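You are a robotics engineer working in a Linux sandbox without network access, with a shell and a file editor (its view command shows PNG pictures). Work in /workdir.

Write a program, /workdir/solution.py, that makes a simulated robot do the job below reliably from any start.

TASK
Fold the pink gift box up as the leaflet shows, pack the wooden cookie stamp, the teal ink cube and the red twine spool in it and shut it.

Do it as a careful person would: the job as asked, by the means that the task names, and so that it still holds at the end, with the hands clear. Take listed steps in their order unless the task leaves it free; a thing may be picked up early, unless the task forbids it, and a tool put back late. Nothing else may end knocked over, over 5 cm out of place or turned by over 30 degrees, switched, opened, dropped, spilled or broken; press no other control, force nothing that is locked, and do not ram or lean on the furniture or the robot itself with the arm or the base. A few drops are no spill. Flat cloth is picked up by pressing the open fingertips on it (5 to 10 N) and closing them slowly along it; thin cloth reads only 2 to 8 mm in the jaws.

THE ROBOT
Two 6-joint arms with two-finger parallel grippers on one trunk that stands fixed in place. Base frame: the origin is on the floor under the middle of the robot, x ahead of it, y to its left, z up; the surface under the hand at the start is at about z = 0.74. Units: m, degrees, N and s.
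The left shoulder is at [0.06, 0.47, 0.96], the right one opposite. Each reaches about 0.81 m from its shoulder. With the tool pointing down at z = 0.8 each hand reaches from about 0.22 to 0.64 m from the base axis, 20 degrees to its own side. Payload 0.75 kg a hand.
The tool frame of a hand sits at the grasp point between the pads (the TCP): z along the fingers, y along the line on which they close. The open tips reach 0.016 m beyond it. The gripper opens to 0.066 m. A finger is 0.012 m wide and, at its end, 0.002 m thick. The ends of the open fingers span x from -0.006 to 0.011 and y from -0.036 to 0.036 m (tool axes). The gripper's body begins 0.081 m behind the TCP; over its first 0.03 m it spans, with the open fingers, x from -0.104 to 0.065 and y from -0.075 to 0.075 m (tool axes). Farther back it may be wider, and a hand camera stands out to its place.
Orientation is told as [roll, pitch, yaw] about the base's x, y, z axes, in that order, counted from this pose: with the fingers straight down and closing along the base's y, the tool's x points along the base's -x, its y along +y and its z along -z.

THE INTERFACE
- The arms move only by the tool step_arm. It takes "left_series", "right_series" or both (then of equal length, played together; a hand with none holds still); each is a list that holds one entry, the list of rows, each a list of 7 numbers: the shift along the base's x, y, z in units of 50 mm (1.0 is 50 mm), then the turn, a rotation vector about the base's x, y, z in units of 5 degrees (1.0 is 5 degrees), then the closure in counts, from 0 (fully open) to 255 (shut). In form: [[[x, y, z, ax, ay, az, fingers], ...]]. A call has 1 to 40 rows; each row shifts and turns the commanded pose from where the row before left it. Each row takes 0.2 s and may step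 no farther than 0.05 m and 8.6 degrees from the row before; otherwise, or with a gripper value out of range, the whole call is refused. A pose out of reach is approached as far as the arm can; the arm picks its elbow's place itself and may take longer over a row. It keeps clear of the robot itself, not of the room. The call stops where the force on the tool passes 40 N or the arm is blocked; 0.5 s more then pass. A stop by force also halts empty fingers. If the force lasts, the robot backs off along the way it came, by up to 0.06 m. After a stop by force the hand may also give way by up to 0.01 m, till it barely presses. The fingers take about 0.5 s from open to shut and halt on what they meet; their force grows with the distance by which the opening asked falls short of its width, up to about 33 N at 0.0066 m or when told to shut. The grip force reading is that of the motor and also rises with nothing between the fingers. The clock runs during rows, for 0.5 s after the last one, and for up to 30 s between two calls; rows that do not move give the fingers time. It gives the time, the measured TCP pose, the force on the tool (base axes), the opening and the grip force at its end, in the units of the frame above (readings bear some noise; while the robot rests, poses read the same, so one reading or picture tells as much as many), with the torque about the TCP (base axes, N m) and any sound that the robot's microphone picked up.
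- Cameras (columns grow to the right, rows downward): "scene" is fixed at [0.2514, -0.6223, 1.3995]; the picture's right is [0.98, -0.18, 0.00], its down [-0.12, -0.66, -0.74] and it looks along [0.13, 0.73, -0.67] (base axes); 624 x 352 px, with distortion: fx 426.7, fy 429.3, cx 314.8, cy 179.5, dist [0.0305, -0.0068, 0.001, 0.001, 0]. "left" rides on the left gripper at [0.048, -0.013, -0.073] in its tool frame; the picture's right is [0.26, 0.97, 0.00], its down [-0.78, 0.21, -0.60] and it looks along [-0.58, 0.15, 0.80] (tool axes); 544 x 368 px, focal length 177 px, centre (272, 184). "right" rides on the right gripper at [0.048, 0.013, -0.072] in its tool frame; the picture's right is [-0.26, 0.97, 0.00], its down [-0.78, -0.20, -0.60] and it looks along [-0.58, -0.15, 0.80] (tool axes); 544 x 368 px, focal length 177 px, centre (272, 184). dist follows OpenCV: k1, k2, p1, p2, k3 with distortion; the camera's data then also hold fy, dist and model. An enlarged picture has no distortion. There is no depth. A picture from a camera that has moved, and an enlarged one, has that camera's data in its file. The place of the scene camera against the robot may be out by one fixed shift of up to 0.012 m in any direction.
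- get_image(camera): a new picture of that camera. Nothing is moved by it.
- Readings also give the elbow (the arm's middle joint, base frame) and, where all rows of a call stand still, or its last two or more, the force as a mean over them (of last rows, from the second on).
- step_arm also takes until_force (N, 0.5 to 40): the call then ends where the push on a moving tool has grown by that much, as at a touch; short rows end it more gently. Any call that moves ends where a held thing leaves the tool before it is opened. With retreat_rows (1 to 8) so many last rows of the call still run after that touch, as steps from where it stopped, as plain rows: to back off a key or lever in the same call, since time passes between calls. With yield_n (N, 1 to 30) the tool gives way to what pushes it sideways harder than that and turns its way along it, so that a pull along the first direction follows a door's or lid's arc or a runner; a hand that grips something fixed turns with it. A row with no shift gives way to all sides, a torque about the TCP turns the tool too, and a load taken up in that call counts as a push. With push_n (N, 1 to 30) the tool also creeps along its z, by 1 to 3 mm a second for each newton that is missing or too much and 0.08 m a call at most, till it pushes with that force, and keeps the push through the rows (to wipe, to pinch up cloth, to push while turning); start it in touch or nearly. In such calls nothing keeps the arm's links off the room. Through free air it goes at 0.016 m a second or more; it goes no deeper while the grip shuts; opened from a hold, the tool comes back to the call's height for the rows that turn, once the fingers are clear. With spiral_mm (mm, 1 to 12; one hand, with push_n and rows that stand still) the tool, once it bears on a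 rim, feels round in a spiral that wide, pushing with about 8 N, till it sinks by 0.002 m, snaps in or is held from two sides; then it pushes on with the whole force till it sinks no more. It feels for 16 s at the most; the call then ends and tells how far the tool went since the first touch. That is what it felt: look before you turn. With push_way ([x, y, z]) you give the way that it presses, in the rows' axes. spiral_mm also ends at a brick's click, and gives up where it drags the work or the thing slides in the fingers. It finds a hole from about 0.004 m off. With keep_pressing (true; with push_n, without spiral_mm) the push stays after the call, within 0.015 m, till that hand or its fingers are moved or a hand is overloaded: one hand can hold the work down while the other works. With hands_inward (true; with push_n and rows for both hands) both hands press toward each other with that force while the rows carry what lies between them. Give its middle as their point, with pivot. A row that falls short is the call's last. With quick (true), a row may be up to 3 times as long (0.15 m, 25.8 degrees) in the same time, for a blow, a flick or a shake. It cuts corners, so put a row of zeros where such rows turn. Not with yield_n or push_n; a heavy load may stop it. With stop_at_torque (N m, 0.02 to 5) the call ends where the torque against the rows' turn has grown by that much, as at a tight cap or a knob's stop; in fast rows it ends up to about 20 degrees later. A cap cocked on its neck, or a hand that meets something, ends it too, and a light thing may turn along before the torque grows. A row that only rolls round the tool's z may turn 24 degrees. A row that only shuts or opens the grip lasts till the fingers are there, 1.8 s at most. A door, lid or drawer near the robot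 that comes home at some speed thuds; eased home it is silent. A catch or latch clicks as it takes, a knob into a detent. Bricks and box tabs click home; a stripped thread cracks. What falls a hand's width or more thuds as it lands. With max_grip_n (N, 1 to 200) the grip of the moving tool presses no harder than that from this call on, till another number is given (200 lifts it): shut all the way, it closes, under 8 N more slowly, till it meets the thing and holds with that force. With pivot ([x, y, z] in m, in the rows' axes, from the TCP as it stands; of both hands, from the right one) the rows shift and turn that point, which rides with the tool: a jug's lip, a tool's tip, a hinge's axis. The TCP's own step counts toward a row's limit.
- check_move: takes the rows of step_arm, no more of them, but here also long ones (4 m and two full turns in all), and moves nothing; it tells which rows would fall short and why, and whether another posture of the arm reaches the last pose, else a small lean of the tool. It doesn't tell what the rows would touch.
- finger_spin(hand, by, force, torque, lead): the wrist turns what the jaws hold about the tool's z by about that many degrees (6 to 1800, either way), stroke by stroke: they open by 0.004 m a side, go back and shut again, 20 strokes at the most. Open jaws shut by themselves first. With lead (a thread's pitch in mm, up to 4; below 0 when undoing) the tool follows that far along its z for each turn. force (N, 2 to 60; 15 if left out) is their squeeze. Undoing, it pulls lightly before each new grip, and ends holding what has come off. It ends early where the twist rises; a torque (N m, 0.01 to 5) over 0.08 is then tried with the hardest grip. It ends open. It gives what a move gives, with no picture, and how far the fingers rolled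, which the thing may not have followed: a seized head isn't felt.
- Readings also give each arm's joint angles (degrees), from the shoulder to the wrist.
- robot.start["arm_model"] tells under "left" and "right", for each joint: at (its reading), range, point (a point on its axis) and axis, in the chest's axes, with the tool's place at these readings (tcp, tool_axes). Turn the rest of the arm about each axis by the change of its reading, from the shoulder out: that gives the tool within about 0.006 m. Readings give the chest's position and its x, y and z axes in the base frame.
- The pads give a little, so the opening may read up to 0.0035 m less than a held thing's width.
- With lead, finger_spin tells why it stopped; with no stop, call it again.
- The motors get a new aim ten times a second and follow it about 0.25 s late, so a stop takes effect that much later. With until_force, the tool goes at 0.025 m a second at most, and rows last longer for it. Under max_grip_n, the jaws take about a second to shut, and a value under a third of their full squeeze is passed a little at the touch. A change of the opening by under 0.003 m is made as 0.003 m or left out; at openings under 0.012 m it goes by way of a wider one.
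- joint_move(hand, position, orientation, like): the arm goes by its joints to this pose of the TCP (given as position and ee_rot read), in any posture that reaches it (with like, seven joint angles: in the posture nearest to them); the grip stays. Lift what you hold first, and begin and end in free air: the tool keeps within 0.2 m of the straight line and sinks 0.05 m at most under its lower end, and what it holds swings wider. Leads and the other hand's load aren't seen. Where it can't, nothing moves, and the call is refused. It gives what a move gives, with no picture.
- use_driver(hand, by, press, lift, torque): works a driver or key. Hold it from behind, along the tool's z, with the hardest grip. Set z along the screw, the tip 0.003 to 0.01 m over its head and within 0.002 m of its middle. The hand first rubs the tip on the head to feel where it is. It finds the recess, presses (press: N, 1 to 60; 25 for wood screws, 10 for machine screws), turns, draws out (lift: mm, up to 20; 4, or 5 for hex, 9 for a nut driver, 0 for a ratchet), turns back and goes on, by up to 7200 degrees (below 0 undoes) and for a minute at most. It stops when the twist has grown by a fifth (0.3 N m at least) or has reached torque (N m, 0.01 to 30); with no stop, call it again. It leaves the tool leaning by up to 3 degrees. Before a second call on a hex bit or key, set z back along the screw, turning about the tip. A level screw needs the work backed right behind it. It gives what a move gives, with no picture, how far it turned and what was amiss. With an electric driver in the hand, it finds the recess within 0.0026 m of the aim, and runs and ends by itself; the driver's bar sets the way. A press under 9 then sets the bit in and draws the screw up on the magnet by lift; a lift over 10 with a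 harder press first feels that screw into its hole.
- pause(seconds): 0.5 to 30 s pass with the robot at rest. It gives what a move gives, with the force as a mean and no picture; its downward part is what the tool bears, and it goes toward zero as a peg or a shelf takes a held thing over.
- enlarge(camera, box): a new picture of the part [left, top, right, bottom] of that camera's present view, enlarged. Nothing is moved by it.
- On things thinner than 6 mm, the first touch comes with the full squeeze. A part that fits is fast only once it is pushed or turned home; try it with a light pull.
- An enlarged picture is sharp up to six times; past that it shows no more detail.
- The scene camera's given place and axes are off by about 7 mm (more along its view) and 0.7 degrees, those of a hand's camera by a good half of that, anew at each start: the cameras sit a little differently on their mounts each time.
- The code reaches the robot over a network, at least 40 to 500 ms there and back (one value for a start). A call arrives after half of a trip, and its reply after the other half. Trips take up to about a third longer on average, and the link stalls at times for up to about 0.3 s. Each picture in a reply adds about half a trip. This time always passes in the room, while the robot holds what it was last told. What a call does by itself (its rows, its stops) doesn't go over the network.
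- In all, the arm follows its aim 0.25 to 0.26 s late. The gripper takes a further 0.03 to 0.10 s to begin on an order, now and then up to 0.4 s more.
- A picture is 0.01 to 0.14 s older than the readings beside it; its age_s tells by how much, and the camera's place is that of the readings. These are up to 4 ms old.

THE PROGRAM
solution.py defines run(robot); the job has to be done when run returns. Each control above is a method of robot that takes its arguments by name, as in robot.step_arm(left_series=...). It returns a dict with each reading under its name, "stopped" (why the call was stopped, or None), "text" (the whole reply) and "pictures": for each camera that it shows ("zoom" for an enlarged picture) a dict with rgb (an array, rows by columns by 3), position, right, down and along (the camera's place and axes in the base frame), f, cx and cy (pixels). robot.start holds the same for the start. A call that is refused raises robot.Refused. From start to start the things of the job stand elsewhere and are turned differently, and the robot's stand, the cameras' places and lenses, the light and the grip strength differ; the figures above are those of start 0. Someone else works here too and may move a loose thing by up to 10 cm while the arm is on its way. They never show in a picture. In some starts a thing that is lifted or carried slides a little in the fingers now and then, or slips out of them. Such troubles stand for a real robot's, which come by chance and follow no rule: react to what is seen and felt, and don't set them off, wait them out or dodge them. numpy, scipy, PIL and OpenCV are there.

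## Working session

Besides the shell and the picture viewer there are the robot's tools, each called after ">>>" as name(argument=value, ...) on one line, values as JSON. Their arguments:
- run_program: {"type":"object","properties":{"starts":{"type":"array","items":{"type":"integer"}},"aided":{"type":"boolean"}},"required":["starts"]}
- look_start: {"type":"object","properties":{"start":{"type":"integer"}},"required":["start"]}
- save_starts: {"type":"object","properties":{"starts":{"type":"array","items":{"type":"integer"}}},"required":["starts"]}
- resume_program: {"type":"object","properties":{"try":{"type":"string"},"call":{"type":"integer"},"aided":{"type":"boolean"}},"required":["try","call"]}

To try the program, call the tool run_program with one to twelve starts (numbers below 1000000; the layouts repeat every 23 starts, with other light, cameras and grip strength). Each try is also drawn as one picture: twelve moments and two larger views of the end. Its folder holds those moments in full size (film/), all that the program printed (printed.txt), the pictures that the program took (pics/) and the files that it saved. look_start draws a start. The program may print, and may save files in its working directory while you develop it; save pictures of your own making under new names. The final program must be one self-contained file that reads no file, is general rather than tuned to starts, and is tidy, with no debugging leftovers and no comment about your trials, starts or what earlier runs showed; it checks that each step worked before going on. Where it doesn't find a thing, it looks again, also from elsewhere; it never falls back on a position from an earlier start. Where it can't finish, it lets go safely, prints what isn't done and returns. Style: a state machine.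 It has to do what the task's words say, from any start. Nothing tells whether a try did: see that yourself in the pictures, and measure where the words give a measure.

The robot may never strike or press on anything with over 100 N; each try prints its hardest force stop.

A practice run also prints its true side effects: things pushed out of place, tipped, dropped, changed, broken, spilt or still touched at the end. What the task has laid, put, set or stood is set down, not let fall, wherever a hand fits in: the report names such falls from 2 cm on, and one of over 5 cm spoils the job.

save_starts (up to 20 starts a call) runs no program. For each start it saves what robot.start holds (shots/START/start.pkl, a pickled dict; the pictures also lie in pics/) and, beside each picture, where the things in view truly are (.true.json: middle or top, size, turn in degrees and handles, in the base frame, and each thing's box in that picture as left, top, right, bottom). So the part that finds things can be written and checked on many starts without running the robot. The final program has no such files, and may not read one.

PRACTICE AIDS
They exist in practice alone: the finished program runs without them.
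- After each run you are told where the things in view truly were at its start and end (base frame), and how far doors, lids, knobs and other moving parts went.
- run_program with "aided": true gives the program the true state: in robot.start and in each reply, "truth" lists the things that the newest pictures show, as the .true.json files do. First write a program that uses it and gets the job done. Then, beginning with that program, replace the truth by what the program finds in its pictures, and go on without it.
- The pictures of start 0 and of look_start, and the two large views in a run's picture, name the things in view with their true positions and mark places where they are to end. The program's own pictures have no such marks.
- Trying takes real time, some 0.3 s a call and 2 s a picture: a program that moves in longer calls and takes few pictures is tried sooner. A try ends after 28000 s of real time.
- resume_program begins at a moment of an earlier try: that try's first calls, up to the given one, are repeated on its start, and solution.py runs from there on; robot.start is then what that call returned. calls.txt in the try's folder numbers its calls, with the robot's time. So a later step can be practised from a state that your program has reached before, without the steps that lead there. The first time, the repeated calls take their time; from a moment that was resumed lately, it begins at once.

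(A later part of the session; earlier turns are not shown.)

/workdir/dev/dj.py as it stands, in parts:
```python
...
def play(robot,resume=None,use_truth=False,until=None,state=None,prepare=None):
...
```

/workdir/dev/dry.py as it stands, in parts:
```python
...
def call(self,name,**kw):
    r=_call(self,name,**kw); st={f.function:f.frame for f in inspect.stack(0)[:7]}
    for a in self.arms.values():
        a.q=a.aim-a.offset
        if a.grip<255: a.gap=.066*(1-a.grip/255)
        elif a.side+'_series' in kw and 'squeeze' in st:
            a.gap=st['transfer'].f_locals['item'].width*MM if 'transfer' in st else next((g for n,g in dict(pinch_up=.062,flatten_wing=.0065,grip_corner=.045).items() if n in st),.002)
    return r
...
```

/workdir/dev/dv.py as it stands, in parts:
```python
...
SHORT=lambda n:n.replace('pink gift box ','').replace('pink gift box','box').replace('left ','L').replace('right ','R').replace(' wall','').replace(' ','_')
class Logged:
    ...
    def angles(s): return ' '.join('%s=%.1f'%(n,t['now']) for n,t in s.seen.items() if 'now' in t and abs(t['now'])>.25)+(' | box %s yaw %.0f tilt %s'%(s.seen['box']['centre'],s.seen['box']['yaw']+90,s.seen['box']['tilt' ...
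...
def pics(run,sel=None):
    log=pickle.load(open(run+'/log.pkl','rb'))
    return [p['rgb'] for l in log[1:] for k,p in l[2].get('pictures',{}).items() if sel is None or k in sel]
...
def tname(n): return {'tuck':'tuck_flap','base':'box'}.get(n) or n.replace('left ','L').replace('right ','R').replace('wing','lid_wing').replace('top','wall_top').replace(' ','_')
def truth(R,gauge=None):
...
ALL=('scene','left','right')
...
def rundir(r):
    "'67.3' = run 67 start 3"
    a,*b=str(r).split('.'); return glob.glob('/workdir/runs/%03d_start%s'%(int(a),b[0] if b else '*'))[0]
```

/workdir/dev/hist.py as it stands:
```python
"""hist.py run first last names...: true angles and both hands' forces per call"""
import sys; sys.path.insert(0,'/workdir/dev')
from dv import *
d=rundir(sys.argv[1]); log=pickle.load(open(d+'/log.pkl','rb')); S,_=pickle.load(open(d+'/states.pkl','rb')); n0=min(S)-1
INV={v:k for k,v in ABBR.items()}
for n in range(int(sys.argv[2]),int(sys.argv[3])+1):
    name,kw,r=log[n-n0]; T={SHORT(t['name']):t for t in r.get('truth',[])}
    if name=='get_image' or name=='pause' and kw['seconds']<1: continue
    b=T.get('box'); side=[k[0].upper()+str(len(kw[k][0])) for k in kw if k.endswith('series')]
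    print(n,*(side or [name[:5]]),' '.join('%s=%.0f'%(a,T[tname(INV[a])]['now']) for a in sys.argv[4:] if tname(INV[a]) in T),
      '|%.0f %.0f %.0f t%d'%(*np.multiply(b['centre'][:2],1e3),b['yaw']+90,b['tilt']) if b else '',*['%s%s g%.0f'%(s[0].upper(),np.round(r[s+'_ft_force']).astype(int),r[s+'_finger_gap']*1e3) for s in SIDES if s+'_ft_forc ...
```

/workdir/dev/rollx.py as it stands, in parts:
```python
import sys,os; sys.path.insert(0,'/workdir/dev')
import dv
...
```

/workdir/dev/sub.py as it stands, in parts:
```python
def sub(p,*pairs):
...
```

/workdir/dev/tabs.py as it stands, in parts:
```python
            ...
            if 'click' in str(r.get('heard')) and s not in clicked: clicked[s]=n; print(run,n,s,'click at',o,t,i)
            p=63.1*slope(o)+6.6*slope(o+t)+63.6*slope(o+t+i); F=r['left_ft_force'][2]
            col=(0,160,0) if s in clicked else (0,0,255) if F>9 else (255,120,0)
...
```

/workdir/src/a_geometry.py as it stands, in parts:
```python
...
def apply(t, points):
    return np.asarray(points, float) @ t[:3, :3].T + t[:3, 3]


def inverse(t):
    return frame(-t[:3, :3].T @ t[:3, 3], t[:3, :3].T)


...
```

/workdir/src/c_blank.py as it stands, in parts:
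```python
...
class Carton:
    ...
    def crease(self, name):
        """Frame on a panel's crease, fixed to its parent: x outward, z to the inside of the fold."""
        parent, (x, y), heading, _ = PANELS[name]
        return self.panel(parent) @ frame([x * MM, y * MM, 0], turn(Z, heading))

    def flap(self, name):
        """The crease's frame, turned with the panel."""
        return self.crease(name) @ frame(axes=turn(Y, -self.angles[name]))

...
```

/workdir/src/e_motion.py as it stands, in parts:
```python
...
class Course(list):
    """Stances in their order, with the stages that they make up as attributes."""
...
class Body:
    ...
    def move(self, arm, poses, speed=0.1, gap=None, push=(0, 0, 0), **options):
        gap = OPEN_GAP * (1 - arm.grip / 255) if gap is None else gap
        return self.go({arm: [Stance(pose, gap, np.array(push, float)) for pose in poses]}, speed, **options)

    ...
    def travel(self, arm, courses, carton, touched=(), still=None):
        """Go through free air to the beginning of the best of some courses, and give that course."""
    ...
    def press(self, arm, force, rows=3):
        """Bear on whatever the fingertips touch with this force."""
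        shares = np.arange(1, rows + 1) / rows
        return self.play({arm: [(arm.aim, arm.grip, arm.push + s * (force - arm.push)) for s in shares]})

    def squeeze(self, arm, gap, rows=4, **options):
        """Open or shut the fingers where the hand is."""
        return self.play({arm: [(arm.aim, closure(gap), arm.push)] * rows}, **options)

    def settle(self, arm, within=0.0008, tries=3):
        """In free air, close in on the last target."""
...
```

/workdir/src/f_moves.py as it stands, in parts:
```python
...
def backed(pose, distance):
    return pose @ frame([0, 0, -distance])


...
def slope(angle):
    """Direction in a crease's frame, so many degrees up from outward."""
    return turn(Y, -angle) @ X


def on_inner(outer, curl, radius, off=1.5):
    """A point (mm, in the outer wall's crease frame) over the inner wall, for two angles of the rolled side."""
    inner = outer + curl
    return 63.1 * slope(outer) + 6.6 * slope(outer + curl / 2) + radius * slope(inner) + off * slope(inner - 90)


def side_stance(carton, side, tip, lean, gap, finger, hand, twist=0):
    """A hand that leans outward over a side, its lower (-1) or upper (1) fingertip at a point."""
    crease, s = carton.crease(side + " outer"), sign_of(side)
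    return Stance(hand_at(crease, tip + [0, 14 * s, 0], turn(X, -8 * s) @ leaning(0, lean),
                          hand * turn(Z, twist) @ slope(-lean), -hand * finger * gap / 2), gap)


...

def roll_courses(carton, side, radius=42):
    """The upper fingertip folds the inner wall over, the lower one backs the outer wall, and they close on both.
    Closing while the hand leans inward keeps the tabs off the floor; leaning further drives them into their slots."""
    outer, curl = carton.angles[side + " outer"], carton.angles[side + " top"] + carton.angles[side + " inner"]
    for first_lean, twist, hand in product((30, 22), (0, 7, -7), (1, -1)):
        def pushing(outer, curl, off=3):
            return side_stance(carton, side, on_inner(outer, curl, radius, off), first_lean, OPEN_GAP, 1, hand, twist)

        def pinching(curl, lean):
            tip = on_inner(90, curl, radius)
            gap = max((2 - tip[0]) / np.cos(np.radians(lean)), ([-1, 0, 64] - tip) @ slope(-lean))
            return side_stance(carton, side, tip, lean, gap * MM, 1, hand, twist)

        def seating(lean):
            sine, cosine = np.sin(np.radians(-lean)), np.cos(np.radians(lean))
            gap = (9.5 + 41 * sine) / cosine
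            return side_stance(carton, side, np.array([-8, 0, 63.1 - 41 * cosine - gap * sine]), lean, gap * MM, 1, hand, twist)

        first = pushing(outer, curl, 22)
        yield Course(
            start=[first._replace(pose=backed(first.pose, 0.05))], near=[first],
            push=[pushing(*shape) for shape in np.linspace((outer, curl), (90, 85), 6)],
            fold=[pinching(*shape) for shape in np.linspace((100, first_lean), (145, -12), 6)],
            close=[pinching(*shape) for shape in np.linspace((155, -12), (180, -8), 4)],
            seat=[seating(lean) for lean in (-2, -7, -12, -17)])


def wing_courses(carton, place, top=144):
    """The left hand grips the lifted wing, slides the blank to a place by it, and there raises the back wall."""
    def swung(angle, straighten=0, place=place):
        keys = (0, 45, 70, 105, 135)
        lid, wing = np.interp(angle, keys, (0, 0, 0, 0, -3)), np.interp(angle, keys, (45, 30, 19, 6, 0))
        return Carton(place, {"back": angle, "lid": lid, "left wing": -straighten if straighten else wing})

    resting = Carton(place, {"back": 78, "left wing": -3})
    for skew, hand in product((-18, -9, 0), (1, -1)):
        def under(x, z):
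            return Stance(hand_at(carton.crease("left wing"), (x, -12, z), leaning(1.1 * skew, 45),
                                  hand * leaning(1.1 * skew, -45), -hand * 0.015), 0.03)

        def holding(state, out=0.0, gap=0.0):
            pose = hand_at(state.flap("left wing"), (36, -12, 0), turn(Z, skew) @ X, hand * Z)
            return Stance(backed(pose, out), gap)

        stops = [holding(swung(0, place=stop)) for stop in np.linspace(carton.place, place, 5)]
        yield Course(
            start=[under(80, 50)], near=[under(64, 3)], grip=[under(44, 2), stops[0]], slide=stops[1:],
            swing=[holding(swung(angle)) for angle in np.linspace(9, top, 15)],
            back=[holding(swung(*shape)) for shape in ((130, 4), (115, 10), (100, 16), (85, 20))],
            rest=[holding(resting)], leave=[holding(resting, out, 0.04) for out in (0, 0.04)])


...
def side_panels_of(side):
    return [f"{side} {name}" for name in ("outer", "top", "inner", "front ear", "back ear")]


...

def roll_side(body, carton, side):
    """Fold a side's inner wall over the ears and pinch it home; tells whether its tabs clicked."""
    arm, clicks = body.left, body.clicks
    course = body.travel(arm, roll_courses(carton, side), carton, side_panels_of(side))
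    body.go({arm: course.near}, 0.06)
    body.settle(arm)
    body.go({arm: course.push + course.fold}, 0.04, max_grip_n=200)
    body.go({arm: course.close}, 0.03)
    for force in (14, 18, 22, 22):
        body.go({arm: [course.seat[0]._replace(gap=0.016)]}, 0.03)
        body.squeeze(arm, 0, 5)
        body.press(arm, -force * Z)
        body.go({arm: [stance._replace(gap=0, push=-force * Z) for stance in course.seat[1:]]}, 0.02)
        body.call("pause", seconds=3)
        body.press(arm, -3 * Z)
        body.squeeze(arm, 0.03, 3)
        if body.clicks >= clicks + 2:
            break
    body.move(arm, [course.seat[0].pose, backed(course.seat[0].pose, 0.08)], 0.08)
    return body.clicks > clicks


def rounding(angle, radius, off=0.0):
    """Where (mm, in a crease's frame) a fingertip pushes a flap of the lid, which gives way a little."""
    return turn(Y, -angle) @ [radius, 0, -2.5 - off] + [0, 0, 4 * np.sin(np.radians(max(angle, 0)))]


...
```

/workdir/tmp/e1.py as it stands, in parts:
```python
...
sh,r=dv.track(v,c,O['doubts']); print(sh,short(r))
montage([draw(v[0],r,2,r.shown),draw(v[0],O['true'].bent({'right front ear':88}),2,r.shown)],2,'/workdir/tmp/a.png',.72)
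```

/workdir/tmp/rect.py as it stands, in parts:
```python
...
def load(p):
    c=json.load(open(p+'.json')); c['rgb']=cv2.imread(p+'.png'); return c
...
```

```bash
cd /workdir; cat > dev/tabplot.py <<'E'
import sys; sys.path.insert(0,'/workdir/dev')
from dv import *
rows=[]
for d in sorted(glob.glob('/workdir/runs/0[4-9]*')):
    f=d+'/log.pkl'
    if int(os.path.basename(d)[:3])<44 or not os.path.exists(f): continue
    cache=d+'/tab.pkl'
    if not os.path.exists(cache):
        log=pickle.load(open(f,'rb')); out=[]; clicks=0
        for k,(name,kw,r) in enumerate(log):
            T={SHORT(t['name']):t for t in r.get('truth',[])}
            for s in SIDES:
                n=[tname(s+' '+p) for p in('outer','top','inner')]
                if all(x in T for x in n):
                    a=[T[x]['now'] for x in n]
                    if sum(a)>235: out.append((k,s,*a,r.get('left_finger_gap',-1),r.get('left_ft_force',[0,0,0])[2],str(r.get('heard'))))
        pickle.dump(out,open(cache,'wb'))
    rows+=[(os.path.basename(d),*o) for o in pickle.load(open(cache,'rb'))]
pickle.dump(rows,open('/workdir/tmp/tabs.pkl','wb'))
import cv2
img=np.full((700,1200,3),255,np.uint8)
def px(y,z): return int(1100+(y-1)*40),int(600-(z+1)*70)
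for z in range(-2,8): cv2.line(img,px(-26,z),px(3,z),(220,220,220)); cv2.putText(img,str(z),px(2,z),0,.5,(0,0,0))
for y in range(-26,3,2): cv2.line(img,px(y,-2),px(y,8),(220,220,220)); cv2.putText(img,str(y),px(y,-2),0,.5,(0,0,0))
for run,k,s,o,t,i,gap,F,h in rows:
    p=63.1*slope(o)+6.6*slope(o+t)+63.6*slope(o+t+i)
    col=(0,160,0) if 'click' in h else (0,0,255) if 0<=gap<.0125 else (255,0,0) if 0<=gap<.025 else (0,0,0)
    cv2.circle(img,px(p[0],p[2]),3,col,-1)
cv2.imwrite('/workdir/tmp/a.png',img); print(len(rows))
E
python3 dev/tabplot.py
```

```text
3344
```

View /workdir/tmp/a.png

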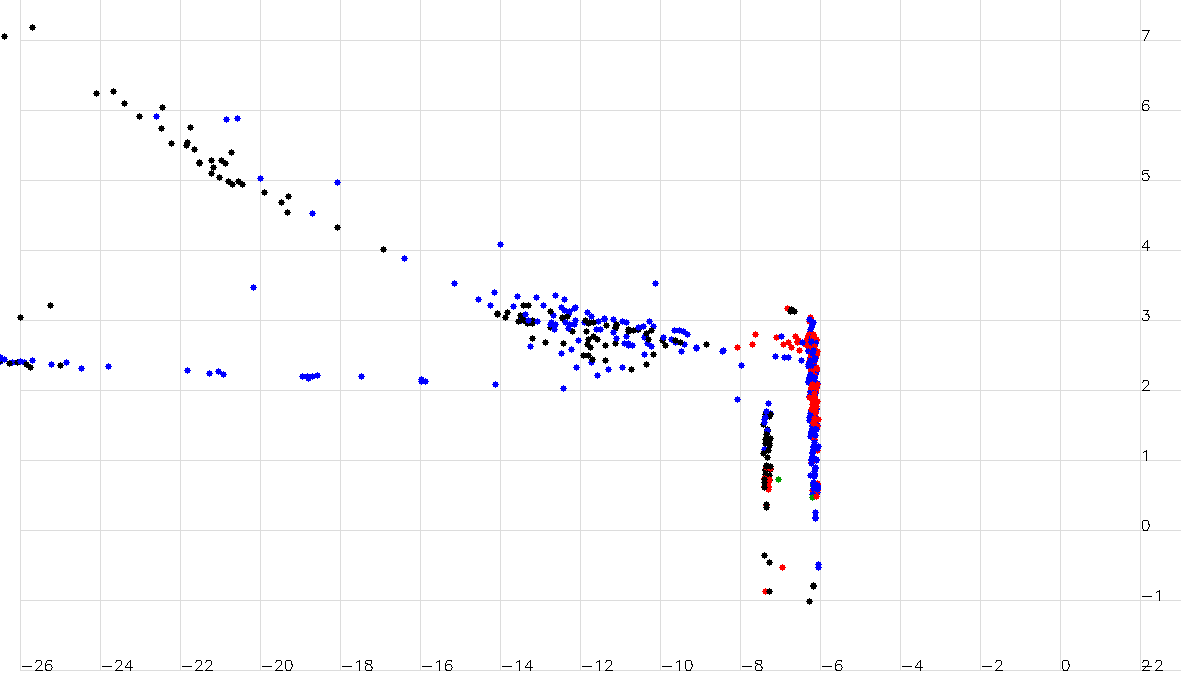

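```bash
cd /workdir
python3 - <<'E'
import sys; sys.path.insert(0,'/workdir/dev')
from dv import *
rows=pickle.load(open('/workdir/tmp/tabs.pkl','rb')); last=None
for run,k,s,o,t,i,gap,F,h in rows:
    p=63.1*slope(o)+6.6*slope(o+t)+63.6*slope(o+t+i)
    if -27<p[0]<-7.6 and p[2]<2.0+(-p[0]-7)*.028:
        key=(run,round(t/2),round(i/2))
        if key!=last: print(run,k,s,o,t,i,'g%.1f F%.0f y%.1f z%.1f'%(gap*1e3,F,p[0],p[2]))
        last=key
E
python3 dev/hist.py 75.5 285 345 Lo Lt Li | cut -c1-90 | awk 'NR<12 || NR>30'
```

```text
045_start16 41 left 89.0 97.7 63.5 g19.5 F18 y-27.0 z2.5
045_start16 43 left 89.0 96.7 65.0 g18.7 F17 y-26.5 z2.4
045_start16 45 left 89.0 96.6 65.1 g-1000.0 F0 y-26.5 z2.4
046_start16 26 left 89.1 97.6 63.7 g-1000.0 F0 y-26.9 z2.4
046_start16 28 left 89.1 96.0 65.7 g20.8 F13 y-26.5 z2.4
048_start16 9 left 90.5 89.4 72.8 g27.5 F12 y-26.1 z2.4
048_start16 10 left 89.8 77.4 91.5 g23.8 F4 y-18.7 z2.2
048_start16 11 left 90.4 69.5 104.9 g17.7 F2 y-12.4 z2.0
048_start16 12 left 89.9 69.4 108.9 g15.2 F-0 y-8.1 z1.9
050_start16 82 right 89.1 79.8 88.9 g14.3 F13 y-18.9 z2.2
050_start16 83 right 89.1 79.7 89.1 g14.3 F13 y-18.8 z2.2
050_start16 84 right 90.4 76.1 92.7 g17.0 F23 y-18.8 z2.2
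050_start16 85 right 90.4 70.6 102.3 g15.2 F4 y-14.1 z2.1
066_start1 273 left 89.2 93.3 69.2 g20.5 F25 y-25.7 z2.4
066_start1 274 left 89.3 90.8 72.5 g20.2 F25 y-24.8 z2.4
066_start1 275 left 90.5 86.0 77.7 g23.8 F17 y-24.5 z2.3
067_start12 260 left 89.5 82.2 84.6 g18.4 F26 y-21.0 z2.3
067_start12 261 left 89.5 78.0 91.0 g17.2 F27 y-18.6 z2.2
067_start12 360 right 90.4 80.7 85.4 g16.8 F15 y-21.8 z2.3
067_start12 362 right 90.5 79.1 87.8 g21.2 F23 y-20.9 z2.2
075_start2 388 right 89.1 95.8 65.9 g19.0 F15 y-26.5 z2.5
075_start2 389 right 89.1 94.8 67.4 g18.5 F14 y-26.0 z2.4
075_start2 391 right 90.5 89.1 73.4 g25.0 F31 y-25.7 z2.3
075_start2 392 right 90.5 87.4 75.6 g24.5 F32 y-25.2 z2.4
075_start2 393 right 90.5 84.2 80.1 g24.0 F11 y-23.8 z2.3
075_start2 395 right 89.2 75.1 96.2 g16.3 F2 y-16.0 z2.2
075_start8 611 right 89.1 96.1 65.5 g19.6 F10 y-26.6 z2.5
075_start8 614 right 90.4 90.5 71.5 g26.0 F24 y-26.3 z2.4
075_start8 616 right 90.4 87.3 75.9 g25.5 F8 y-25.0 z2.4
075_start8 618 right 89.1 77.3 92.7 g17.0 F0 y-17.5 z2.2
075_start8 619 right 89.3 75.1 96.2 g15.4 F1 y-16.0 z2.1
285 L38 Lt=22 Li=1 |354 246 -63 t1 L[-13   2   1] g66 R[ 1 -2 12] g2
286 L5 Lo=48 Lt=22 Li=1 |354 247 -62 t1 L[ 2 -1  3] g66 R[ 1 -2 12] g2
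287 L2 Lo=48 Lt=22 Li=1 |354 247 -62 t1 L[-4  1  2] g66 R[ 0 -3 12] g2
288 L2 Lo=48 Lt=22 Li=1 |354 247 -62 t1 L[-3  0  2] g66 R[ 0 -3 13] g2
289 L2 Lo=48 Lt=22 Li=1 |354 247 -62 t1 L[5 0 2] g66 R[ 1 -2 12] g2
290 L32 Lo=88 Lt=69 Li=81 |351 248 -62 t1 L[ 1 -1  0] g36 R[ 2 -2 13] g2
291 L5 Lo=90 Lt=67 Li=113 |353 247 -63 t0 L[ 2 -1  3] g12 R[-2  1  1] g2
292 R2 Lo=90 Lt=67 Li=113 |353 247 -63 t1 L[ 2 -1  3] g11 R[ 2  4 14] g2
293 L1 Lo=90 Lt=67 Li=113 |353 247 -63 t1 L[ 1 -2  8] g11 R[ 2  4 14] g2
294 L1 Lo=90 Lt=63 Li=112 |353 247 -63 t1 L[-8  1  2] g14 R[ 1  4 14] g2
295 L5 Lo=90 Lt=64 Li=116 |353 247 -63 t1 L[-4  1  2] g10 R[ 1  4 14] g2
315 L3 Lo=90 Lt=61 Li=114 |350 249 -63 t1 L[-10   2   1] g16 R[ 2  0 14] g2
316 L5 Lo=90 Lt=62 Li=117 |350 249 -63 t1 L[-4  0  1] g10 R[ 1  0 16] g2
317 L3 Lo=90 Lt=62 Li=117 |350 249 -63 t0 L[ 5 -5 12] g10 R[ 2  2 15] g2
318 L3 Lo=90 Lt=63 Li=117 |348 250 -62 t0 L[ 4 -3  8] g17 R[ 0  0 14] g2
319 pause Lo=90 Lt=64 Li=116 |349 250 -62 t0 L[ 6 -4 10] g17 R[ 2  0 15] g2
320 L3 Lo=90 Lt=63 Li=117 |350 249 -63 t1 L[-2 -3 -1] g17 R[ 0  0 14] g2
321 L3 Lo=90 Lt=61 Li=113 |350 249 -63 t1 L[-1 -2 -3] g30 R[ 0 -1 15] g2
322 L8 Lo=51 Lt=38 Li=70 |349 250 -62 t1 L[-1  0 -4] g30 R[ 0  0 14] g2
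323 L6  |348 250 -62 t1 L[ 4 -1  2] g66 R[ 1  0 14] g2
324 joint  |348 250 -62 t1 L[ 5 -2  2] g66 R[ 1 -1 14] g2
325 L1  |348 250 -62 t1 L[ 3 -2  2] g66 R[ 1 -1 15] g2
328 R4  |349 259 -61 t1 L[ 3 -2  1] g66 R[ -3 -13  16] g2
329 L7  |349 259 -61 t1 L[-7  3 -3] g66 R[ -1 -11  16] g2
332 L40 Li=70 |349 260 -61 t1 L[ 8 -2  1] g42 R[-1 -6 14] g2
333 L9 Lo=51 Lt=38 Li=70 |349 260 -61 t1 L[1 0 4] g42 R[-1 -6 14] g2
334 L3 Lo=51 Lt=38 Li=70 |349 260 -61 t1 L[2 0 3] g42 R[-2 -6 13] g2
335 L2 Lo=51 Lt=38 Li=70 |349 260 -61 t1 L[0 1 2] g42 R[-1 -6 14] g2
336 L2 Lo=51 Lt=38 Li=70 |349 260 -62 t1 L[-6  1 -1] g42 R[-1 -6 15] g2
337 L2 Lo=51 Lt=38 Li=70 |349 260 -62 t1 L[ 1 -2 -4] g42 R[-1 -5 13] g2
338 L7 Lo=51 Lt=38 Li=70 |351 260 -62 t1 L[-6  7  3] g31 R[-2 -6 15] g2
339 pause Lo=51 Lt=38 Li=70 |352 259 -63 t1 L[-5  5  2] g31 R[-2 -5 14] g2
340 L6 Lo=51 Lt=38 Li=70 |351 259 -63 t1 L[ 0  0 -5] g41 R[-1 -4 14] g2
341 L7  |351 260 -63 t1 L[ 0  2 -4] g66 R[ 0 -4 13] g2
344 L38 Lo=51 Lt=38 Li=70 |351 260 -63 t1 L[-9  0  0] g66 R[ 0 -3 13] g2
345 L5 Lo=51 Lt=38 Li=70 |351 260 -63 t1 L[3 0 2] g66 R[ 0 -2 12] g2
```

```bash
cd /workdir; cat > dev/tip.py <<'E'
"""tip.py run side first last: the inner fingertip against the true inner wall"""
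import sys; sys.path.insert(0,'/workdir/dev')
from dj import *
def tipline(arm,c,side):
    I=inverse(c.crease(side+' outer')); P=I@arm.pose; s=np.sign(P[0,1]); tip=apply(P,[0,-s*arm.gap/2,0])/MM
    w=apply(inverse(c.flap(side+' inner'))@arm.pose,[0,-s*arm.gap/2,0])/MM
    y=P[:3,1]*s
    return 'tip %.1f %.1f r%.1f off%.1f lean%.0f tw%.0f g%.1f'%(tip[0],tip[2],w[0],-w[2]-1.5,-np.degrees(np.arcsin(P[0,2])),np.degrees(np.arctan2(y[1],y[0])),arm.gap*1e3)
if __name__=='__main__':
    d=rundir(sys.argv[1]); side=sys.argv[2]; log=pickle.load(open(d+'/log.pkl','rb')); S,_=pickle.load(open(d+'/states.pkl','rb')); n0=min(S)-1
    G=pickle.loads(list(pickle.load(open(d+'/snaps.pkl','rb')).values())[-1])[0]['G']
    for n in range(int(sys.argv[3]),int(sys.argv[4])+1):
        name,kw,r=log[n-n0]; arms,T=pickle.loads(S[n]); R=type('R',(),dict(T=T,seen={SHORT(t['name']):t for t in r.get('truth',[])}))
        if 'left_series' not in kw: continue
        c=truth(R,G); print(n,len(kw['left_series'][0]),*['%.0f'%c.angles[side+' '+p] for p in('outer','top','inner')],tipline(arms['left'],c,side),'F',np.round(c.crease(side+' outer')[:3,:3].T@arms['left'].force).astype(int),r.get('heard') or '')
E
python3 dev/tip.py 75.5 left 289 300;  python3 dev/tip.py 75.2 right 386 402; python3 dev/tip.py 75.8 right 609 626
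```

```text
289 2 48 22 1 tip 76.5 86.6 r42.4 off17.0 lean22 tw-8 g65.9 F [ 4 -3  2] 
290 32 88 69 81 tip -26.9 35.0 r38.5 off1.8 lean-12 tw-8 g36.3 F [ 1 -2  0] 
291 5 90 67 113 tip -7.8 28.5 r37.1 off0.1 lean-8 tw-6 g11.5 F [ 1 -2  3] 
293 1 90 67 113 tip -7.5 28.7 r36.9 off-0.2 lean-8 tw-6 g11.1 F [ 0 -2  8] 
294 1 90 63 112 tip -11.3 25.7 r40.7 off0.8 lean-2 tw-9 g14.4 F [-6  5  2] 
295 5 90 64 116 tip -7.7 26.0 r39.9 off-0.0 lean-2 tw-8 g9.6 F [-3  3  2] 
296 3 90 64 115 tip -7.7 25.2 r40.7 off-0.1 lean-2 tw-8 g9.6 F [ 3 -6 10] 
297 3 90 65 115 tip -7.6 21.9 r44.0 off-0.2 lean-17 tw-6 g17.0 F [ 4 -6  4] 
299 3 90 64 115 tip -7.5 23.1 r42.8 off-0.3 lean-17 tw-6 g17.0 F [-2  0  0] 
300 3 90 63 112 tip -12.5 21.5 r45.1 off0.9 lean-18 tw-8 g30.3 F [ 0  1 -2] 
386 31 90 99 39 tip -30.5 35.9 r35.1 off-0.9 lean-12 tw-6 g37.2 F [4 6 5] 
387 5 90 98 62 tip -17.2 35.5 r28.5 off-1.2 lean-7 tw-5 g21.0 F [-2 -1 15] 
388 1 89 96 66 tip -15.1 36.2 r28.0 off-1.1 lean-2 tw-6 g19.0 F [-1  0 15] 
389 5 89 95 67 tip -14.8 36.3 r27.9 off-1.2 lean-1 tw-6 g18.5 F [-1 -2 14] 
390 3 89 95 68 tip -14.5 36.7 r27.4 off-1.3 lean-1 tw-6 g18.5 F [ 0  3 37] 
391 3 90 89 73 tip -17.1 30.9 r33.7 off-1.5 lean-15 tw-4 g25.0 F [ 1 10 31] 
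393 3 90 84 80 tip -16.2 30.8 r34.2 off-1.4 lean-15 tw-4 g24.0 F [ 0  3 11] 
394 3 89 86 76 tip -17.9 27.1 r38.7 off-1.0 lean-16 tw-5 g30.5 F [-1  1  4] 
395 3 89 75 96 tip -12.3 28.8 r36.7 off-0.7 lean-2 tw-6 g16.3 F [-3 -9  2] 
396 5 90 70 110 tip -6.4 29.1 r36.2 off-1.3 lean-1 tw-6 g9.5 F [-1 -6  1] 
397 3 90 70 110 tip -6.4 29.6 r35.7 off-1.5 lean-1 tw-6 g9.5 F [ 0 -3 25] 
398 3 90 80 100 tip -5.5 26.2 r38.0 off-2.5 lean-15 tw-3 g15.2 F [ 5  6 24] click, click
400 3 90 80 100 tip -5.8 25.7 r38.5 off-2.1 lean-15 tw-3 g15.2 F [2 0 2] 
401 3 90 80 99 tip -15.0 24.1 r40.3 off6.7 lean-16 tw-5 g30.2 F [0 2 0] 
402 8 90 80 99 tip -21.0 101.0 r-36.4 off14.2 lean-2 tw-6 g30.2 F [ 1  0 -5] 
609 1 90 99 45 tip -29.8 33.8 r36.3 off0.5 lean-12 tw-6 g35.9 F [ 1 -7  4] 
610 5 90 98 61 tip -18.5 35.1 r29.3 off-0.0 lean-7 tw-6 g21.6 F [-4 -4 11] 
611 1 89 96 66 tip -16.7 35.6 r29.0 off0.2 lean-1 tw-6 g19.6 F [-2 -4 10] 
612 5 89 96 66 tip -16.4 35.6 r29.0 off-0.1 lean-1 tw-6 g19.1 F [-2 -4 10] 
613 3 89 96 66 tip -16.3 35.7 r28.8 off-0.1 lean-1 tw-6 g19.1 F [ 1  5 27] 
614 3 90 90 72 tip -18.6 29.8 r35.2 off-0.5 lean-15 tw-4 g26.0 F [ 3  8 24] 
616 3 90 87 76 tip -18.3 29.7 r35.5 off-0.2 lean-15 tw-4 g25.5 F [-2  0  8] 
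617 3 89 90 72 tip -19.4 28.2 r37.6 off0.3 lean-16 tw-6 g30.8 F [0 2 2] 
618 3 89 77 93 tip -14.1 30.2 r35.5 off0.5 lean-1 tw-6 g17.0 F [-3 -9  0] 
619 5 89 75 96 tip -12.9 30.3 r35.3 off0.1 lean-1 tw-6 g15.4 F [ -1 -10   1] 
620 3 89 75 96 tip -12.7 30.3 r35.3 off-0.1 lean-1 tw-6 g15.4 F [ 0 -2 21] 
621 3 90 79 101 tip -7.2 25.6 r38.6 off-0.8 lean-15 tw-4 g16.1 F [ 3  2 19] 
623 3 90 80 101 tip -7.3 25.5 r38.7 off-0.7 lean-15 tw-4 g16.1 F [ 0  0 -1] 
624 3 90 80 100 tip -15.0 24.2 r40.3 off6.7 lean-16 tw-6 g29.9 F [0 0 0] 
625 8 90 80 100 tip -22.2 104.9 r-40.3 off15.3 lean-1 tw-7 g29.9 F [-1  2 -4] 
626 8 90 80 100 tip -178.7 233.6 r-166.3 off173.9 lean-14 tw9 g66.0 F [ 7  8 -3] 
```

```bash
cd /workdir
cat dev/sub.py; python3 - <<'E'
import sys; sys.path.insert(0,'/workdir/dev')
from sub import sub
sub('src/f_moves.py',(('def roll_courses(','def wing_courses('),'''def roll_courses(carton, side, radius=42, depth=32):
    """The upper fingertip folds the inner wall over while the lower one keeps the outer wall hard against the ears,
    which would else get in the way. Then the first rises a little as they close, so that the tabs slide over the
    floor to their slots, and a twist about the ridge drives them in."""
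    outer, curl = carton.angles[side + " outer"], carton.angles[side + " top"] + carton.angles[side + " inner"]
    for first_lean, twist, hand in product((30, 22), (0, 7, -7), (1, -1)):
        def pushing(outer, curl, off=3):
            return side_stance(carton, side, on_inner(outer, curl, radius, off), first_lean, OPEN_GAP, 1, hand, twist)

        def pinching(tip, lean):
            gap = max((-3 - tip[0]) / np.cos(np.radians(lean)), ([-5, 0, 64] - tip) @ slope(-lean))
            return side_stance(carton, side, tip, lean, gap * MM, 1, hand, twist)

        def seating(lean):
            sine, cosine = np.sin(np.radians(-lean)), np.cos(np.radians(lean))
            gap = (9.5 + depth * sine) / cosine
            tip = np.array([-8, 0, 63.1 - depth * cosine - gap * sine])
            return side_stance(carton, side, tip, lean, gap * MM, 1, hand, twist)

        first, folded = pushing(outer, curl, 22), on_inner(90, 145, radius)
        yield Course(
            start=[first._replace(pose=backed(first.pose, 0.05))], near=[first],
            push=[pushing(*shape) for shape in np.linspace((outer, curl), (90, 85), 6)],
            fold=[pinching(on_inner(90, curl, radius), lean) for curl, lean in np.linspace((100, first_lean), (145, -12), 6)],
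            close=[pinching(np.array([x, 0, z]), lean) for x, z, lean in np.linspace((*folded[::2], -12), (-10, 33, -4), 5)],
            seat=[seating(lean) for lean in (-2, -7, -12, -17)])


'''),(('def roll_side(','def rounding('),'''def roll_side(body, carton, side):
    """Fold a side's inner wall over the ears and pinch it home; tells whether its tabs clicked."""
    arm, clicks = body.left, body.clicks
    course = body.travel(arm, roll_courses(carton, side), carton, side_panels_of(side))
    body.go({arm: course.near}, 0.06)
    body.settle(arm)
    body.go({arm: course.push + course.fold}, 0.04, max_grip_n=200)
    body.call("pause", seconds=3)
    for force in (12, 16, 20, 20):
        body.go({arm: course.close}, 0.015)
        body.go({arm: [course.seat[0]._replace(gap=0)]}, 0.02)
        body.press(arm, -force * Z)
        body.go({arm: [stance._replace(gap=0, push=-force * Z) for stance in course.seat[1:]]}, 0.02)
        body.call("pause", seconds=2)
        body.press(arm, -3 * Z)
        body.squeeze(arm, 0.034, 3)
        if body.clicks >= clicks + 2:
            break
    body.move(arm, [course.seat[0].pose, backed(course.seat[0].pose, 0.08)], 0.08)
    return body.clicks > clicks


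'''))
E
cat > solution.py <<'E'
import sys; sys.path.insert(0,'/workdir/dev')
from dj import *
def run(robot): play(robot,resume=('75.5',284),until=('fold_back_ear','square_walls'))
E
python3 dev/dry.py 2>&1 | tail -5
```

```text
def sub(p,*pairs):
    p='/workdir/src/'+p if '/' not in p else p; s=open(p).read()
    for a,b in pairs:
        if isinstance(a,tuple):
            i=s.index(a[0]); j=s.index(a[1],i) if a[1] else len(s); s=s[:i]+b+s[j:]
        else:
            assert s.count(a)==1,(p,a,s.count(a)); s=s.replace(a,b)
    open(p,'w').write(s)
[284 0s] roll_side
     Lfe=90 Lo=90 Lt=85 Li=95 |359 245 -63  ~  
     B=90 |359 245 -63  ~  
[308 48s] fold_back_ear STOP
[308 48s] end, real 0s
```

>>> resume_program(try="075_start5", call=284, aided=true)

```text
start 5: the program ran to its end; ended at 701 s after 43 calls; force stops 0; side effects: gift box lid is still touched; gift box right dust is still touched; picture: runs/081_start5/film.png
truly, at the start (base frame, m): pink gift box middle [0.431, 0.269, 0.741], turned -88.0 degrees; wooden cookie stamp middle [0.358, -0.082, 0.753], turned -109.0 degrees; pink gift box inside top [0.435, 0.27, 0.743], turned -88.0 degrees; teal ink cube middle [0.429, -0.106, 0.753], turned -109.0 degrees; red twine spool middle [0.5, -0.13, 0.753], turned -109.0 degrees; pink gift box front wall middle [0.341, 0.266, 0.741], turned to 0.0 degrees (shut 90.0, open 0.0); pink gift box left front ear middle [0.338, 0.382, 0.741], turned to -0.0 degrees (shut 90.0, open 0.0); pink gift box right front ear middle [0.346, 0.15, 0.741], turned to -0.0 degrees (shut 90.0, open 0.0); pink gift box left outer wall middle [0.426, 0.394, 0.741], turned to -0.0 degrees (shut 90.0, open 0.0); narrow kit tray middle [0.429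, -0.106, 0.745], turned -109.0 degrees; pink gift box right outer wall middle [0.436, 0.145, 0.741], turned to -0.0 degrees (shut 90.0, open 0.0); pink gift box left wall top middle [0.425, 0.429, 0.741], turned to 0.0 degrees (shut 90.0, open 0.0); pink gift box back wall middle [0.522, 0.273, 0.741], turned to -0.0 degrees (shut 90.0, open 0.0); pink gift box right wall top middle [0.437, 0.11, 0.741], turned to 0.0 degrees (shut 90.0, open 0.0); pink gift box left back ear middle [0.516, 0.389, 0.741], turned to 0.0 degrees (shut 90.0, open 0.0); pink gift box left inner wall middle [0.424, 0.463, 0.741], turned to 0.0 degrees (shut 90.0, open 0.0)
truly, at the end (base frame, m): pink gift box middle [0.347, 0.249, 0.742], turned -152.0 degrees; pink gift box inside top [0.349, 0.246, 0.744], turned -152.0 degrees; pink gift box right lid wing middle [0.28, 0.148, 0.863], turned to -1.2 degrees (shut 90.0, open 0.0); pink gift box lid middle [0.373, 0.198, 0.863], turned to -1.2 degrees (shut 90.0, open 0.0); pink gift box right back ear middle [0.272, 0.143, 0.771], turned to -1.3 degrees (shut 90.0, open 0.0); pink gift box back wall middle [0.374, 0.198, 0.774], turned to 91.3 degrees (shut 90.0, open 0.0); pink gift box tuck flap middle [0.372, 0.198, 0.948], turned to 0.3 degrees (shut 90.0, open 0.0); pink gift box right outer wall middle [0.237, 0.191, 0.742], turned to 0.7 degrees (shut 90.0, open 0.0); pink gift box right wall top middle [0.206, 0.175, 0.742], turned to 1.2 degrees (shut 90.0, open 0.0); pink gift box right front ear middle [0.214, 0.257, 0.771], turned to -21.5 degrees (shut 90.0, open 0.0); pink gift box front wall middle [0.319, 0.302, 0.774], turned to 89.1 degrees (shut 90.0, open 0.0); pink gift box left lid wing middle [0.467, 0.246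, 0.864], turned to -2.9 degrees (shut 90.0, open 0.0); pink gift box right inner wall middle [0.176, 0.159, 0.743], turned to 1.1 degrees (shut 90.0, open 0.0); pink gift box left back ear middle [0.442, 0.263, 0.773], turned to 89.3 degrees (shut 90.0, open 0.0); pink gift box left inner wall middle [0.437, 0.297, 0.808], turned to 71.0 degrees (shut 90.0, open 0.0); pink gift box left front ear middle [0.412, 0.321, 0.774], turned to 86.1 degrees (shut 90.0, open 0.0)
truly, parts that move: pink gift box front wall turns from 90 (shut) to 0 (open) degrees: 0 at the start, 0 to 90.1 on the way, 89.1 at the end; pink gift box left front ear turns from 90 (shut) to 0 (open) degrees: -0 at the start, -0 to 90 on the way, 86.1 at the end; pink gift box right front ear turns from 90 (shut) to 0 (open) degrees: -0 at the start, -21.5 to -0 on the way, -21.5 at the end; pink gift box left outer wall turns from 90 (shut) to 0 (open) degrees: -0 at the start, -0 to 90.4 on the way, 51.4 at the end; pink gift box right outer wall turns from 90 (shut) to 0 (open) degrees: -0 at the start, -0 to 0.9 on the way, 0.7 at the end; pink gift box left wall top turns from 90 (shut) to 0 (open) degrees: 0 at the start, 0 to 73.7 on the way, 41.8 at the end; pink gift box back wall turns from 90 (shut) to 0 (open) degrees: -0 at the start, -0 to 92.3 on the way, 91.3 at the end; pink gift box right wall top turns from 90 (shut) to 0 (open) degrees: 0 at the start, 0 to 1.2 on the way, 1.2 at the end
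[284 614s] roll_side
  [290] row 31 (left hand): the held thing left the tool
     Lfe=86 Lo=50 Lt=60 Li=71 |354 249 -62 tilt1 ~ 0.98 err 1.1 1.0 -0.1 Lfe86:-8 Li71:-21
[327 700s] square_walls STOP
[327 700s] end, real 210s
```

```bash
cd /workdir; python3 dev/tip.py 81 left 288 312; python3 dev/hist.py 81 288 298 F B Lfe Lbe | cut -c1-100
```

```text
288 2 48 22 1 tip 78.1 88.0 r44.2 off18.1 lean22 tw-8 g65.9 F [-10   7   1] 
289 2 48 22 1 tip 76.0 88.1 r43.7 off16.1 lean22 tw-8 g65.9 F [-1  0  3] 
290 32 89 74 70 tip -29.4 39.6 r34.8 off1.9 lean-6 tw-7 g33.3 F [ 0 -1 -1] 
292 2 89 74 76 tip -26.7 35.1 r36.6 off1.4 lean-12 tw-7 g33.3 F [ 7 -6  0] 
294 5 90 68 112 tip -7.7 38.8 r26.7 off-0.0 lean-4 tw-7 g10.0 F [-3  4  6] 
295 2 90 66 114 tip -7.5 38.4 r27.3 off-0.2 lean-2 tw-6 g9.2 F [-6  5  9] 
296 3 90 66 114 tip -7.8 37.5 r28.2 off0.0 lean-2 tw-6 g9.2 F [-2 -2 13] 
297 3 90 66 113 tip -7.5 34.4 r31.3 off-0.3 lean-17 tw-5 g14.1 F [ 3 -6  9] 
299 3 90 66 114 tip -7.9 34.9 r30.9 off0.1 lean-17 tw-5 g14.4 F [-3  0  5] 
300 3 89 63 104 tip -15.7 32.3 r35.5 off1.1 lean-18 tw-6 g34.4 F [-1  2  2] 
301 10 90 63 117 tip -7.7 37.6 r28.5 off-0.0 lean-4 tw-7 g9.6 F [-3  4  3] 
302 2 90 61 118 tip -7.7 37.4 r28.9 off0.0 lean-2 tw-6 g9.2 F [-6  5  8] 
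303 3 90 62 118 tip -7.8 36.3 r29.9 off0.1 lean-2 tw-6 g9.2 F [ 1 -3 15] 
304 3 90 62 117 tip -7.6 33.3 r32.8 off-0.1 lean-17 tw-5 g14.4 F [ 1 -4 10] 
306 3 90 62 118 tip -7.5 34.2 r32.0 off-0.3 lean-17 tw-5 g14.1 F [-3  1  4] 
307 3 89 60 108 tip -15.7 31.6 r36.4 off1.0 lean-17 tw-6 g34.4 F [-3  2  1] 
308 10 90 63 117 tip -7.9 37.6 r28.5 off0.2 lean-4 tw-7 g10.0 F [-5  5  6] 
309 2 90 62 118 tip -7.6 37.2 r29.0 off-0.1 lean-2 tw-6 g9.2 F [-6  3  8] 
310 3 90 62 118 tip -7.8 36.3 r29.9 off0.1 lean-2 tw-6 g9.2 F [ 2 -4 17] 
311 3 90 62 117 tip -7.9 33.4 r32.7 off0.1 lean-17 tw-5 g14.4 F [ 2 -4 13] 
288 L2 B=92 Lfe=87 Lbe=89 |354 247 -62 t1 L[-12   2   1] g66 R[ 0 -2 12] g2
289 L2 B=92 Lfe=87 Lbe=89 |354 247 -62 t1 L[-1  0  3] g66 R[ 1 -2 12] g2
290 L32 F=89 B=91 Lfe=90 Lbe=90 |352 248 -62 t1 L[ 0 -1 -1] g33 R[-2  1  1] g2
291 R2 F=89 B=91 Lfe=90 Lbe=90 |352 248 -62 t1 L[ 0  1 -1] g33 R[ 2  3 14] g2
292 L2 F=89 B=91 Lfe=90 Lbe=90 |351 248 -62 t1 L[ 9 -2  0] g33 R[ 1  4 14] g2
293 pause F=89 B=91 Lfe=90 Lbe=90 |351 248 -62 t1 L[ 8 -1  1] g33 R[ 1  2 14] g2
294 L5 F=89 B=91 Lfe=90 Lbe=90 |351 248 -62 t1 L[-5  2  6] g10 R[ 1  2 15] g2
295 L2 F=89 B=91 Lfe=90 Lbe=90 |352 247 -63 t1 L[-8  1  9] g9 R[ 2  3 15] g2
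296 L3 F=89 B=91 Lfe=90 Lbe=90 |352 247 -63 t0 L[-1 -2 13] g9 R[ 3  7 16] g2
297 L3 F=89 B=91 Lfe=90 Lbe=90 |352 247 -63 t0 L[ 5 -4  9] g14 R[ 2  5 16] g2
298 pause F=89 B=91 Lfe=90 Lbe=90 |352 247 -63 t0 L[ 4 -4  9] g14 R[ 2  4 15] g2
```

```bash
cd /workdir; cat > dev/rolls.py <<'E'
"""rolls.py first_run: the state at the end of each fold"""
import sys; sys.path.insert(0,'/workdir/dev')
from dv import *
for d in sorted(glob.glob('/workdir/runs/[01]*')):
    if int(os.path.basename(d)[:3])<int(sys.argv[1]) or not os.path.exists(d+'/log.pkl') or not os.path.exists(d+'/states.pkl'): continue
    log=pickle.load(open(d+'/log.pkl','rb')); S,_=pickle.load(open(d+'/states.pkl','rb')); n0=min(S)-1; A={}; low={s:True for s in SIDES}; cnt=Counter()
    for k,(name,kw,r) in enumerate(log):
        T={SHORT(t['name']):t for t in r.get('truth',[])}; A.update(T)
        for s in SIDES:
            n=[tname(s+' '+p) for p in('outer','top','inner','front ear','back ear')]
            if not all(x in T for x in n[:3]): continue
            a=[A[x]['now'] for x in n]
            if a[0]<70: low[s]=True
            if sum(a[:3])>215 and a[0]>80 and low[s]:
                low[s]=False; cnt[s]+=1
                if cnt[s]==1: print(os.path.basename(d).replace('_start','.'),k+n0,s[0],'o%.1f t%.0f i%.0f'%tuple(a[:3]),'ears %.1f %.1f'%tuple(a[3:]),'F%.1f B%.1f'%(A['front']['now'],A['back']['now']),'tilt',A['box']['tilt'])
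E
python3 dev/rolls.py 45
```

```text
045.16 259 l o89.9 t98 i36 ears 89.5 91.7 F85.8 B86.2 tilt 0Traceback (most recent call last):
  File "/workdir/dev/rolls.py", line 12, in <module>
    a=[A[x]['now'] for x in n]
       ~^^^
KeyError: 'Lback_ear'
```

```bash
cd /workdir; sed -i "s/A={}; low/A=dict(pickle.loads(S[n0+1])[1]); low/" dev/rolls.py; python3 dev/rolls.py 46 2>&1 | tail -40
```

```text
046.16 262 l o90.3 t98 i38 ears 89.9 92.6 F85.7 B91.2 tilt 0
047.16 267 l o89.0 t47 i108 ears 89.4 89.3 F83.3 B81.5 tilt 0
048.16 263 l o90.3 t98 i47 ears 89.9 92.5 F85.9 B91.2 tilt 0
049.16 287 l o89.6 t80 i99 ears 89.5 89.5 F88.1 B91.1 tilt 2
050.16 287 l o89.6 t80 i99 ears 89.5 89.5 F88.1 B91.1 tilt 2
050.16 364 r o90.4 t100 i27 ears 90.0 90.0 F88.3 B89.9 tilt 0
051.16 383 l o89.6 t80 i99 ears 89.5 89.5 F89.2 B89.8 tilt 0
051.16 383 r o89.6 t89 i90 ears 89.5 89.5 F89.2 B89.8 tilt 0
052.16 383 l o89.6 t80 i99 ears 89.5 89.5 F89.2 B89.8 tilt 0
052.16 383 r o89.6 t89 i90 ears 89.5 89.5 F89.2 B89.8 tilt 0
053.16 444 l o89.6 t80 i99 ears 89.5 89.5 F89.4 B90.6 tilt 0
053.16 444 r o89.6 t89 i90 ears 89.5 89.5 F89.4 B90.6 tilt 0
054.16 483 r o89.6 t89 i90 ears 89.5 89.5 F89.5 B90.2 tilt 0
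054.16 485 l o89.6 t80 i99 ears 89.5 89.5 F89.5 B90.2 tilt 0
055.16 383 l o89.6 t80 i99 ears 89.5 89.5 F89.2 B89.8 tilt 0
055.16 383 r o89.6 t89 i90 ears 89.5 89.5 F89.2 B89.8 tilt 0
056.16 383 l o89.6 t80 i99 ears 89.5 89.5 F89.2 B89.8 tilt 0
056.16 383 r o89.6 t89 i90 ears 89.5 89.5 F89.2 B89.8 tilt 0
057.16 383 l o89.6 t80 i99 ears 89.5 89.5 F89.2 B89.8 tilt 0
057.16 383 r o89.6 t89 i90 ears 89.5 89.5 F89.2 B89.8 tilt 0
066.1 272 l o90.2 t90 i53 ears 89.7 90.1 F84.2 B88.4 tilt 0
067.12 259 l o90.3 t93 i51 ears 89.9 93.4 F84.6 B86.5 tilt 0
067.12 359 r o90.4 t100 i40 ears 90.0 90.0 F88.8 B90.4 tilt 0
067.3 260 l o90.4 t62 i84 ears 93.5 93.5 F80.3 B80.1 tilt 0
068.3 274 l o89.2 t74 i72 ears 89.5 89.5 F90.7 B91.3 tilt 0
069.0 313 l o88.9 t75 i73 ears 89.5 90.9 F91.3 B91.3 tilt 1
069.17 305 l o88.7 t76 i73 ears 89.4 89.9 F87.2 B91.3 tilt 0
069.18 269 l o89.2 t74 i73 ears 89.5 90.5 F91.3 B91.3 tilt 0
Traceback (most recent call last):
  File "/workdir/dev/rolls.py", line 12, in <module>
    a=[A[x]['now'] for x in n]
       ~^^^
KeyError: 'Lfront_ear'
```

```bash
cd /workdir
python3 - <<'E'
import sys; sys.path.insert(0,'/workdir/dev')
from dj import *
for d in sorted(glob.glob('/workdir/runs/075_*')):
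    snaps=pickle.load(open(d+'/snaps.pkl','rb')); out=[]
    for n,b in snaps.items():
        V,name,T,_=pickle.loads(b)
        if V['hold'] and name in('fold_back_ear','fold_front_ear','curl_side','square_walls','roll_side') and len(out)<9:
            c=V['carton']; a=V['body'].right; I=inverse(c.base); P=I@a.pose; Pt=I@a.target
            nrm=P[:3,1]*np.sign(P[0,1]); p=P[:3,3]*1e3
            tilt=np.degrees(np.arcsin(nrm[2])); x=p[0]+(p[2]-64.5)*np.tan(np.radians(tilt))
            out.append('%s%s B%.0f/l%.0f vis%.0f hand%.0f(%.0f) aim%.0f'%(V['side'][0],name[:6],T['back']['now'],T['lid']['now'],c.angles['back'],90-np.degrees(np.arcsin((x-59)/63)),tilt,90-np.degrees(np.arcsin((Pt[0,3]*1e3-59)/63))))
    print(d[-7:]); [print('  ',o) for o in out]
E
```

```text
_start1
   lfold_b B90/l0 vis90 hand93(0) aim94
   lfold_f B82/l7 vis81 hand82(-1) aim82
   lcurl_s B90/l0 vis92 hand92(0) aim94
   lsquare B89/l1 vis89 hand90(-0) aim90
   lroll_s B92/l-1 vis92 hand95(0) aim98
   rfold_f B91/l-0 vis90 hand92(0) aim94
   rfold_f B91/l-0 vis91 hand96(-0) aim98
   rfold_f B91/l-0 vis91 hand96(-0) aim97
   rfold_f B91/l-0 vis91 hand96(-0) aim98
start18
   lfold_b B91/l-1 vis90 hand91(-1) aim92
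   lfold_f B92/l-2 vis91 hand94(-0) aim94
   lcurl_s B92/l-2 vis92 hand93(-0) aim92
   lsquare B90/l0 vis89 hand89(-0) aim90
   lroll_s B92/l-2 vis91 hand94(-0) aim97
   lsquare B90/l-0 vis89 hand90(-1) aim91
   lroll_s B92/l-1 vis91 hand93(-0) aim94
   lsquare B89/l1 vis88 hand88(-1) aim90
   lroll_s B92/l-1 vis91 hand94(-0) aim95
_start2
   lfold_b B91/l-0 vis90 hand92(0) aim94
   lfold_f B83/l6 vis82 hand82(-0) aim83
   lcurl_s B83/l6 vis82 hand83(-0) aim83
   lsquare B86/l4 vis84 hand86(0) aim83
   lroll_s B92/l-0 vis91 hand95(0) aim97
   rfold_f B90/l-0 vis90 hand92(-0) aim96
   rcurl_s B91/l-0 vis90 hand91(-0) aim94
   rsquare B91/l-1 vis91 hand92(-0) aim92
   rroll_s B91/l-1 vis91 hand90(-0) aim90
_start4
_start5
   lfold_b B93/l-3 vis92 hand91(-1) aim93
   lfold_f B82/l7 vis82 hand81(-1) aim85
   lcurl_s B82/l7 vis82 hand81(-1) aim85
   lsquare B84/l6 vis82 hand82(-0) aim83
   lroll_s B92/l-1 vis91 hand90(-0) aim94
   lsquare B90/l0 vis90 hand87(-0) aim88
   lroll_s B92/l-1 vis92 hand91(-0) aim92
   lsquare B90/l-1 vis90 hand88(-1) aim86
   lroll_s B92/l-1 vis92 hand91(0) aim92
_start8
   lfold_b B90/l0 vis89 hand91(-0) aim94
   lfold_f B84/l4 vis84 hand85(-1) aim87
   lcurl_s B84/l5 vis84 hand84(-0) aim88
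   lsquare B85/l4 vis84 hand86(-0) aim86
   lroll_s B92/l-1 vis91 hand95(0) aim99
   lsquare B90/l-0 vis89 hand91(-0) aim93
   lroll_s B92/l-1 vis91 hand95(0) aim96
   lsquare B89/l0 vis88 hand90(-1) aim89
   lroll_s B92/l-1 vis91 hand95(-0) aim95
```

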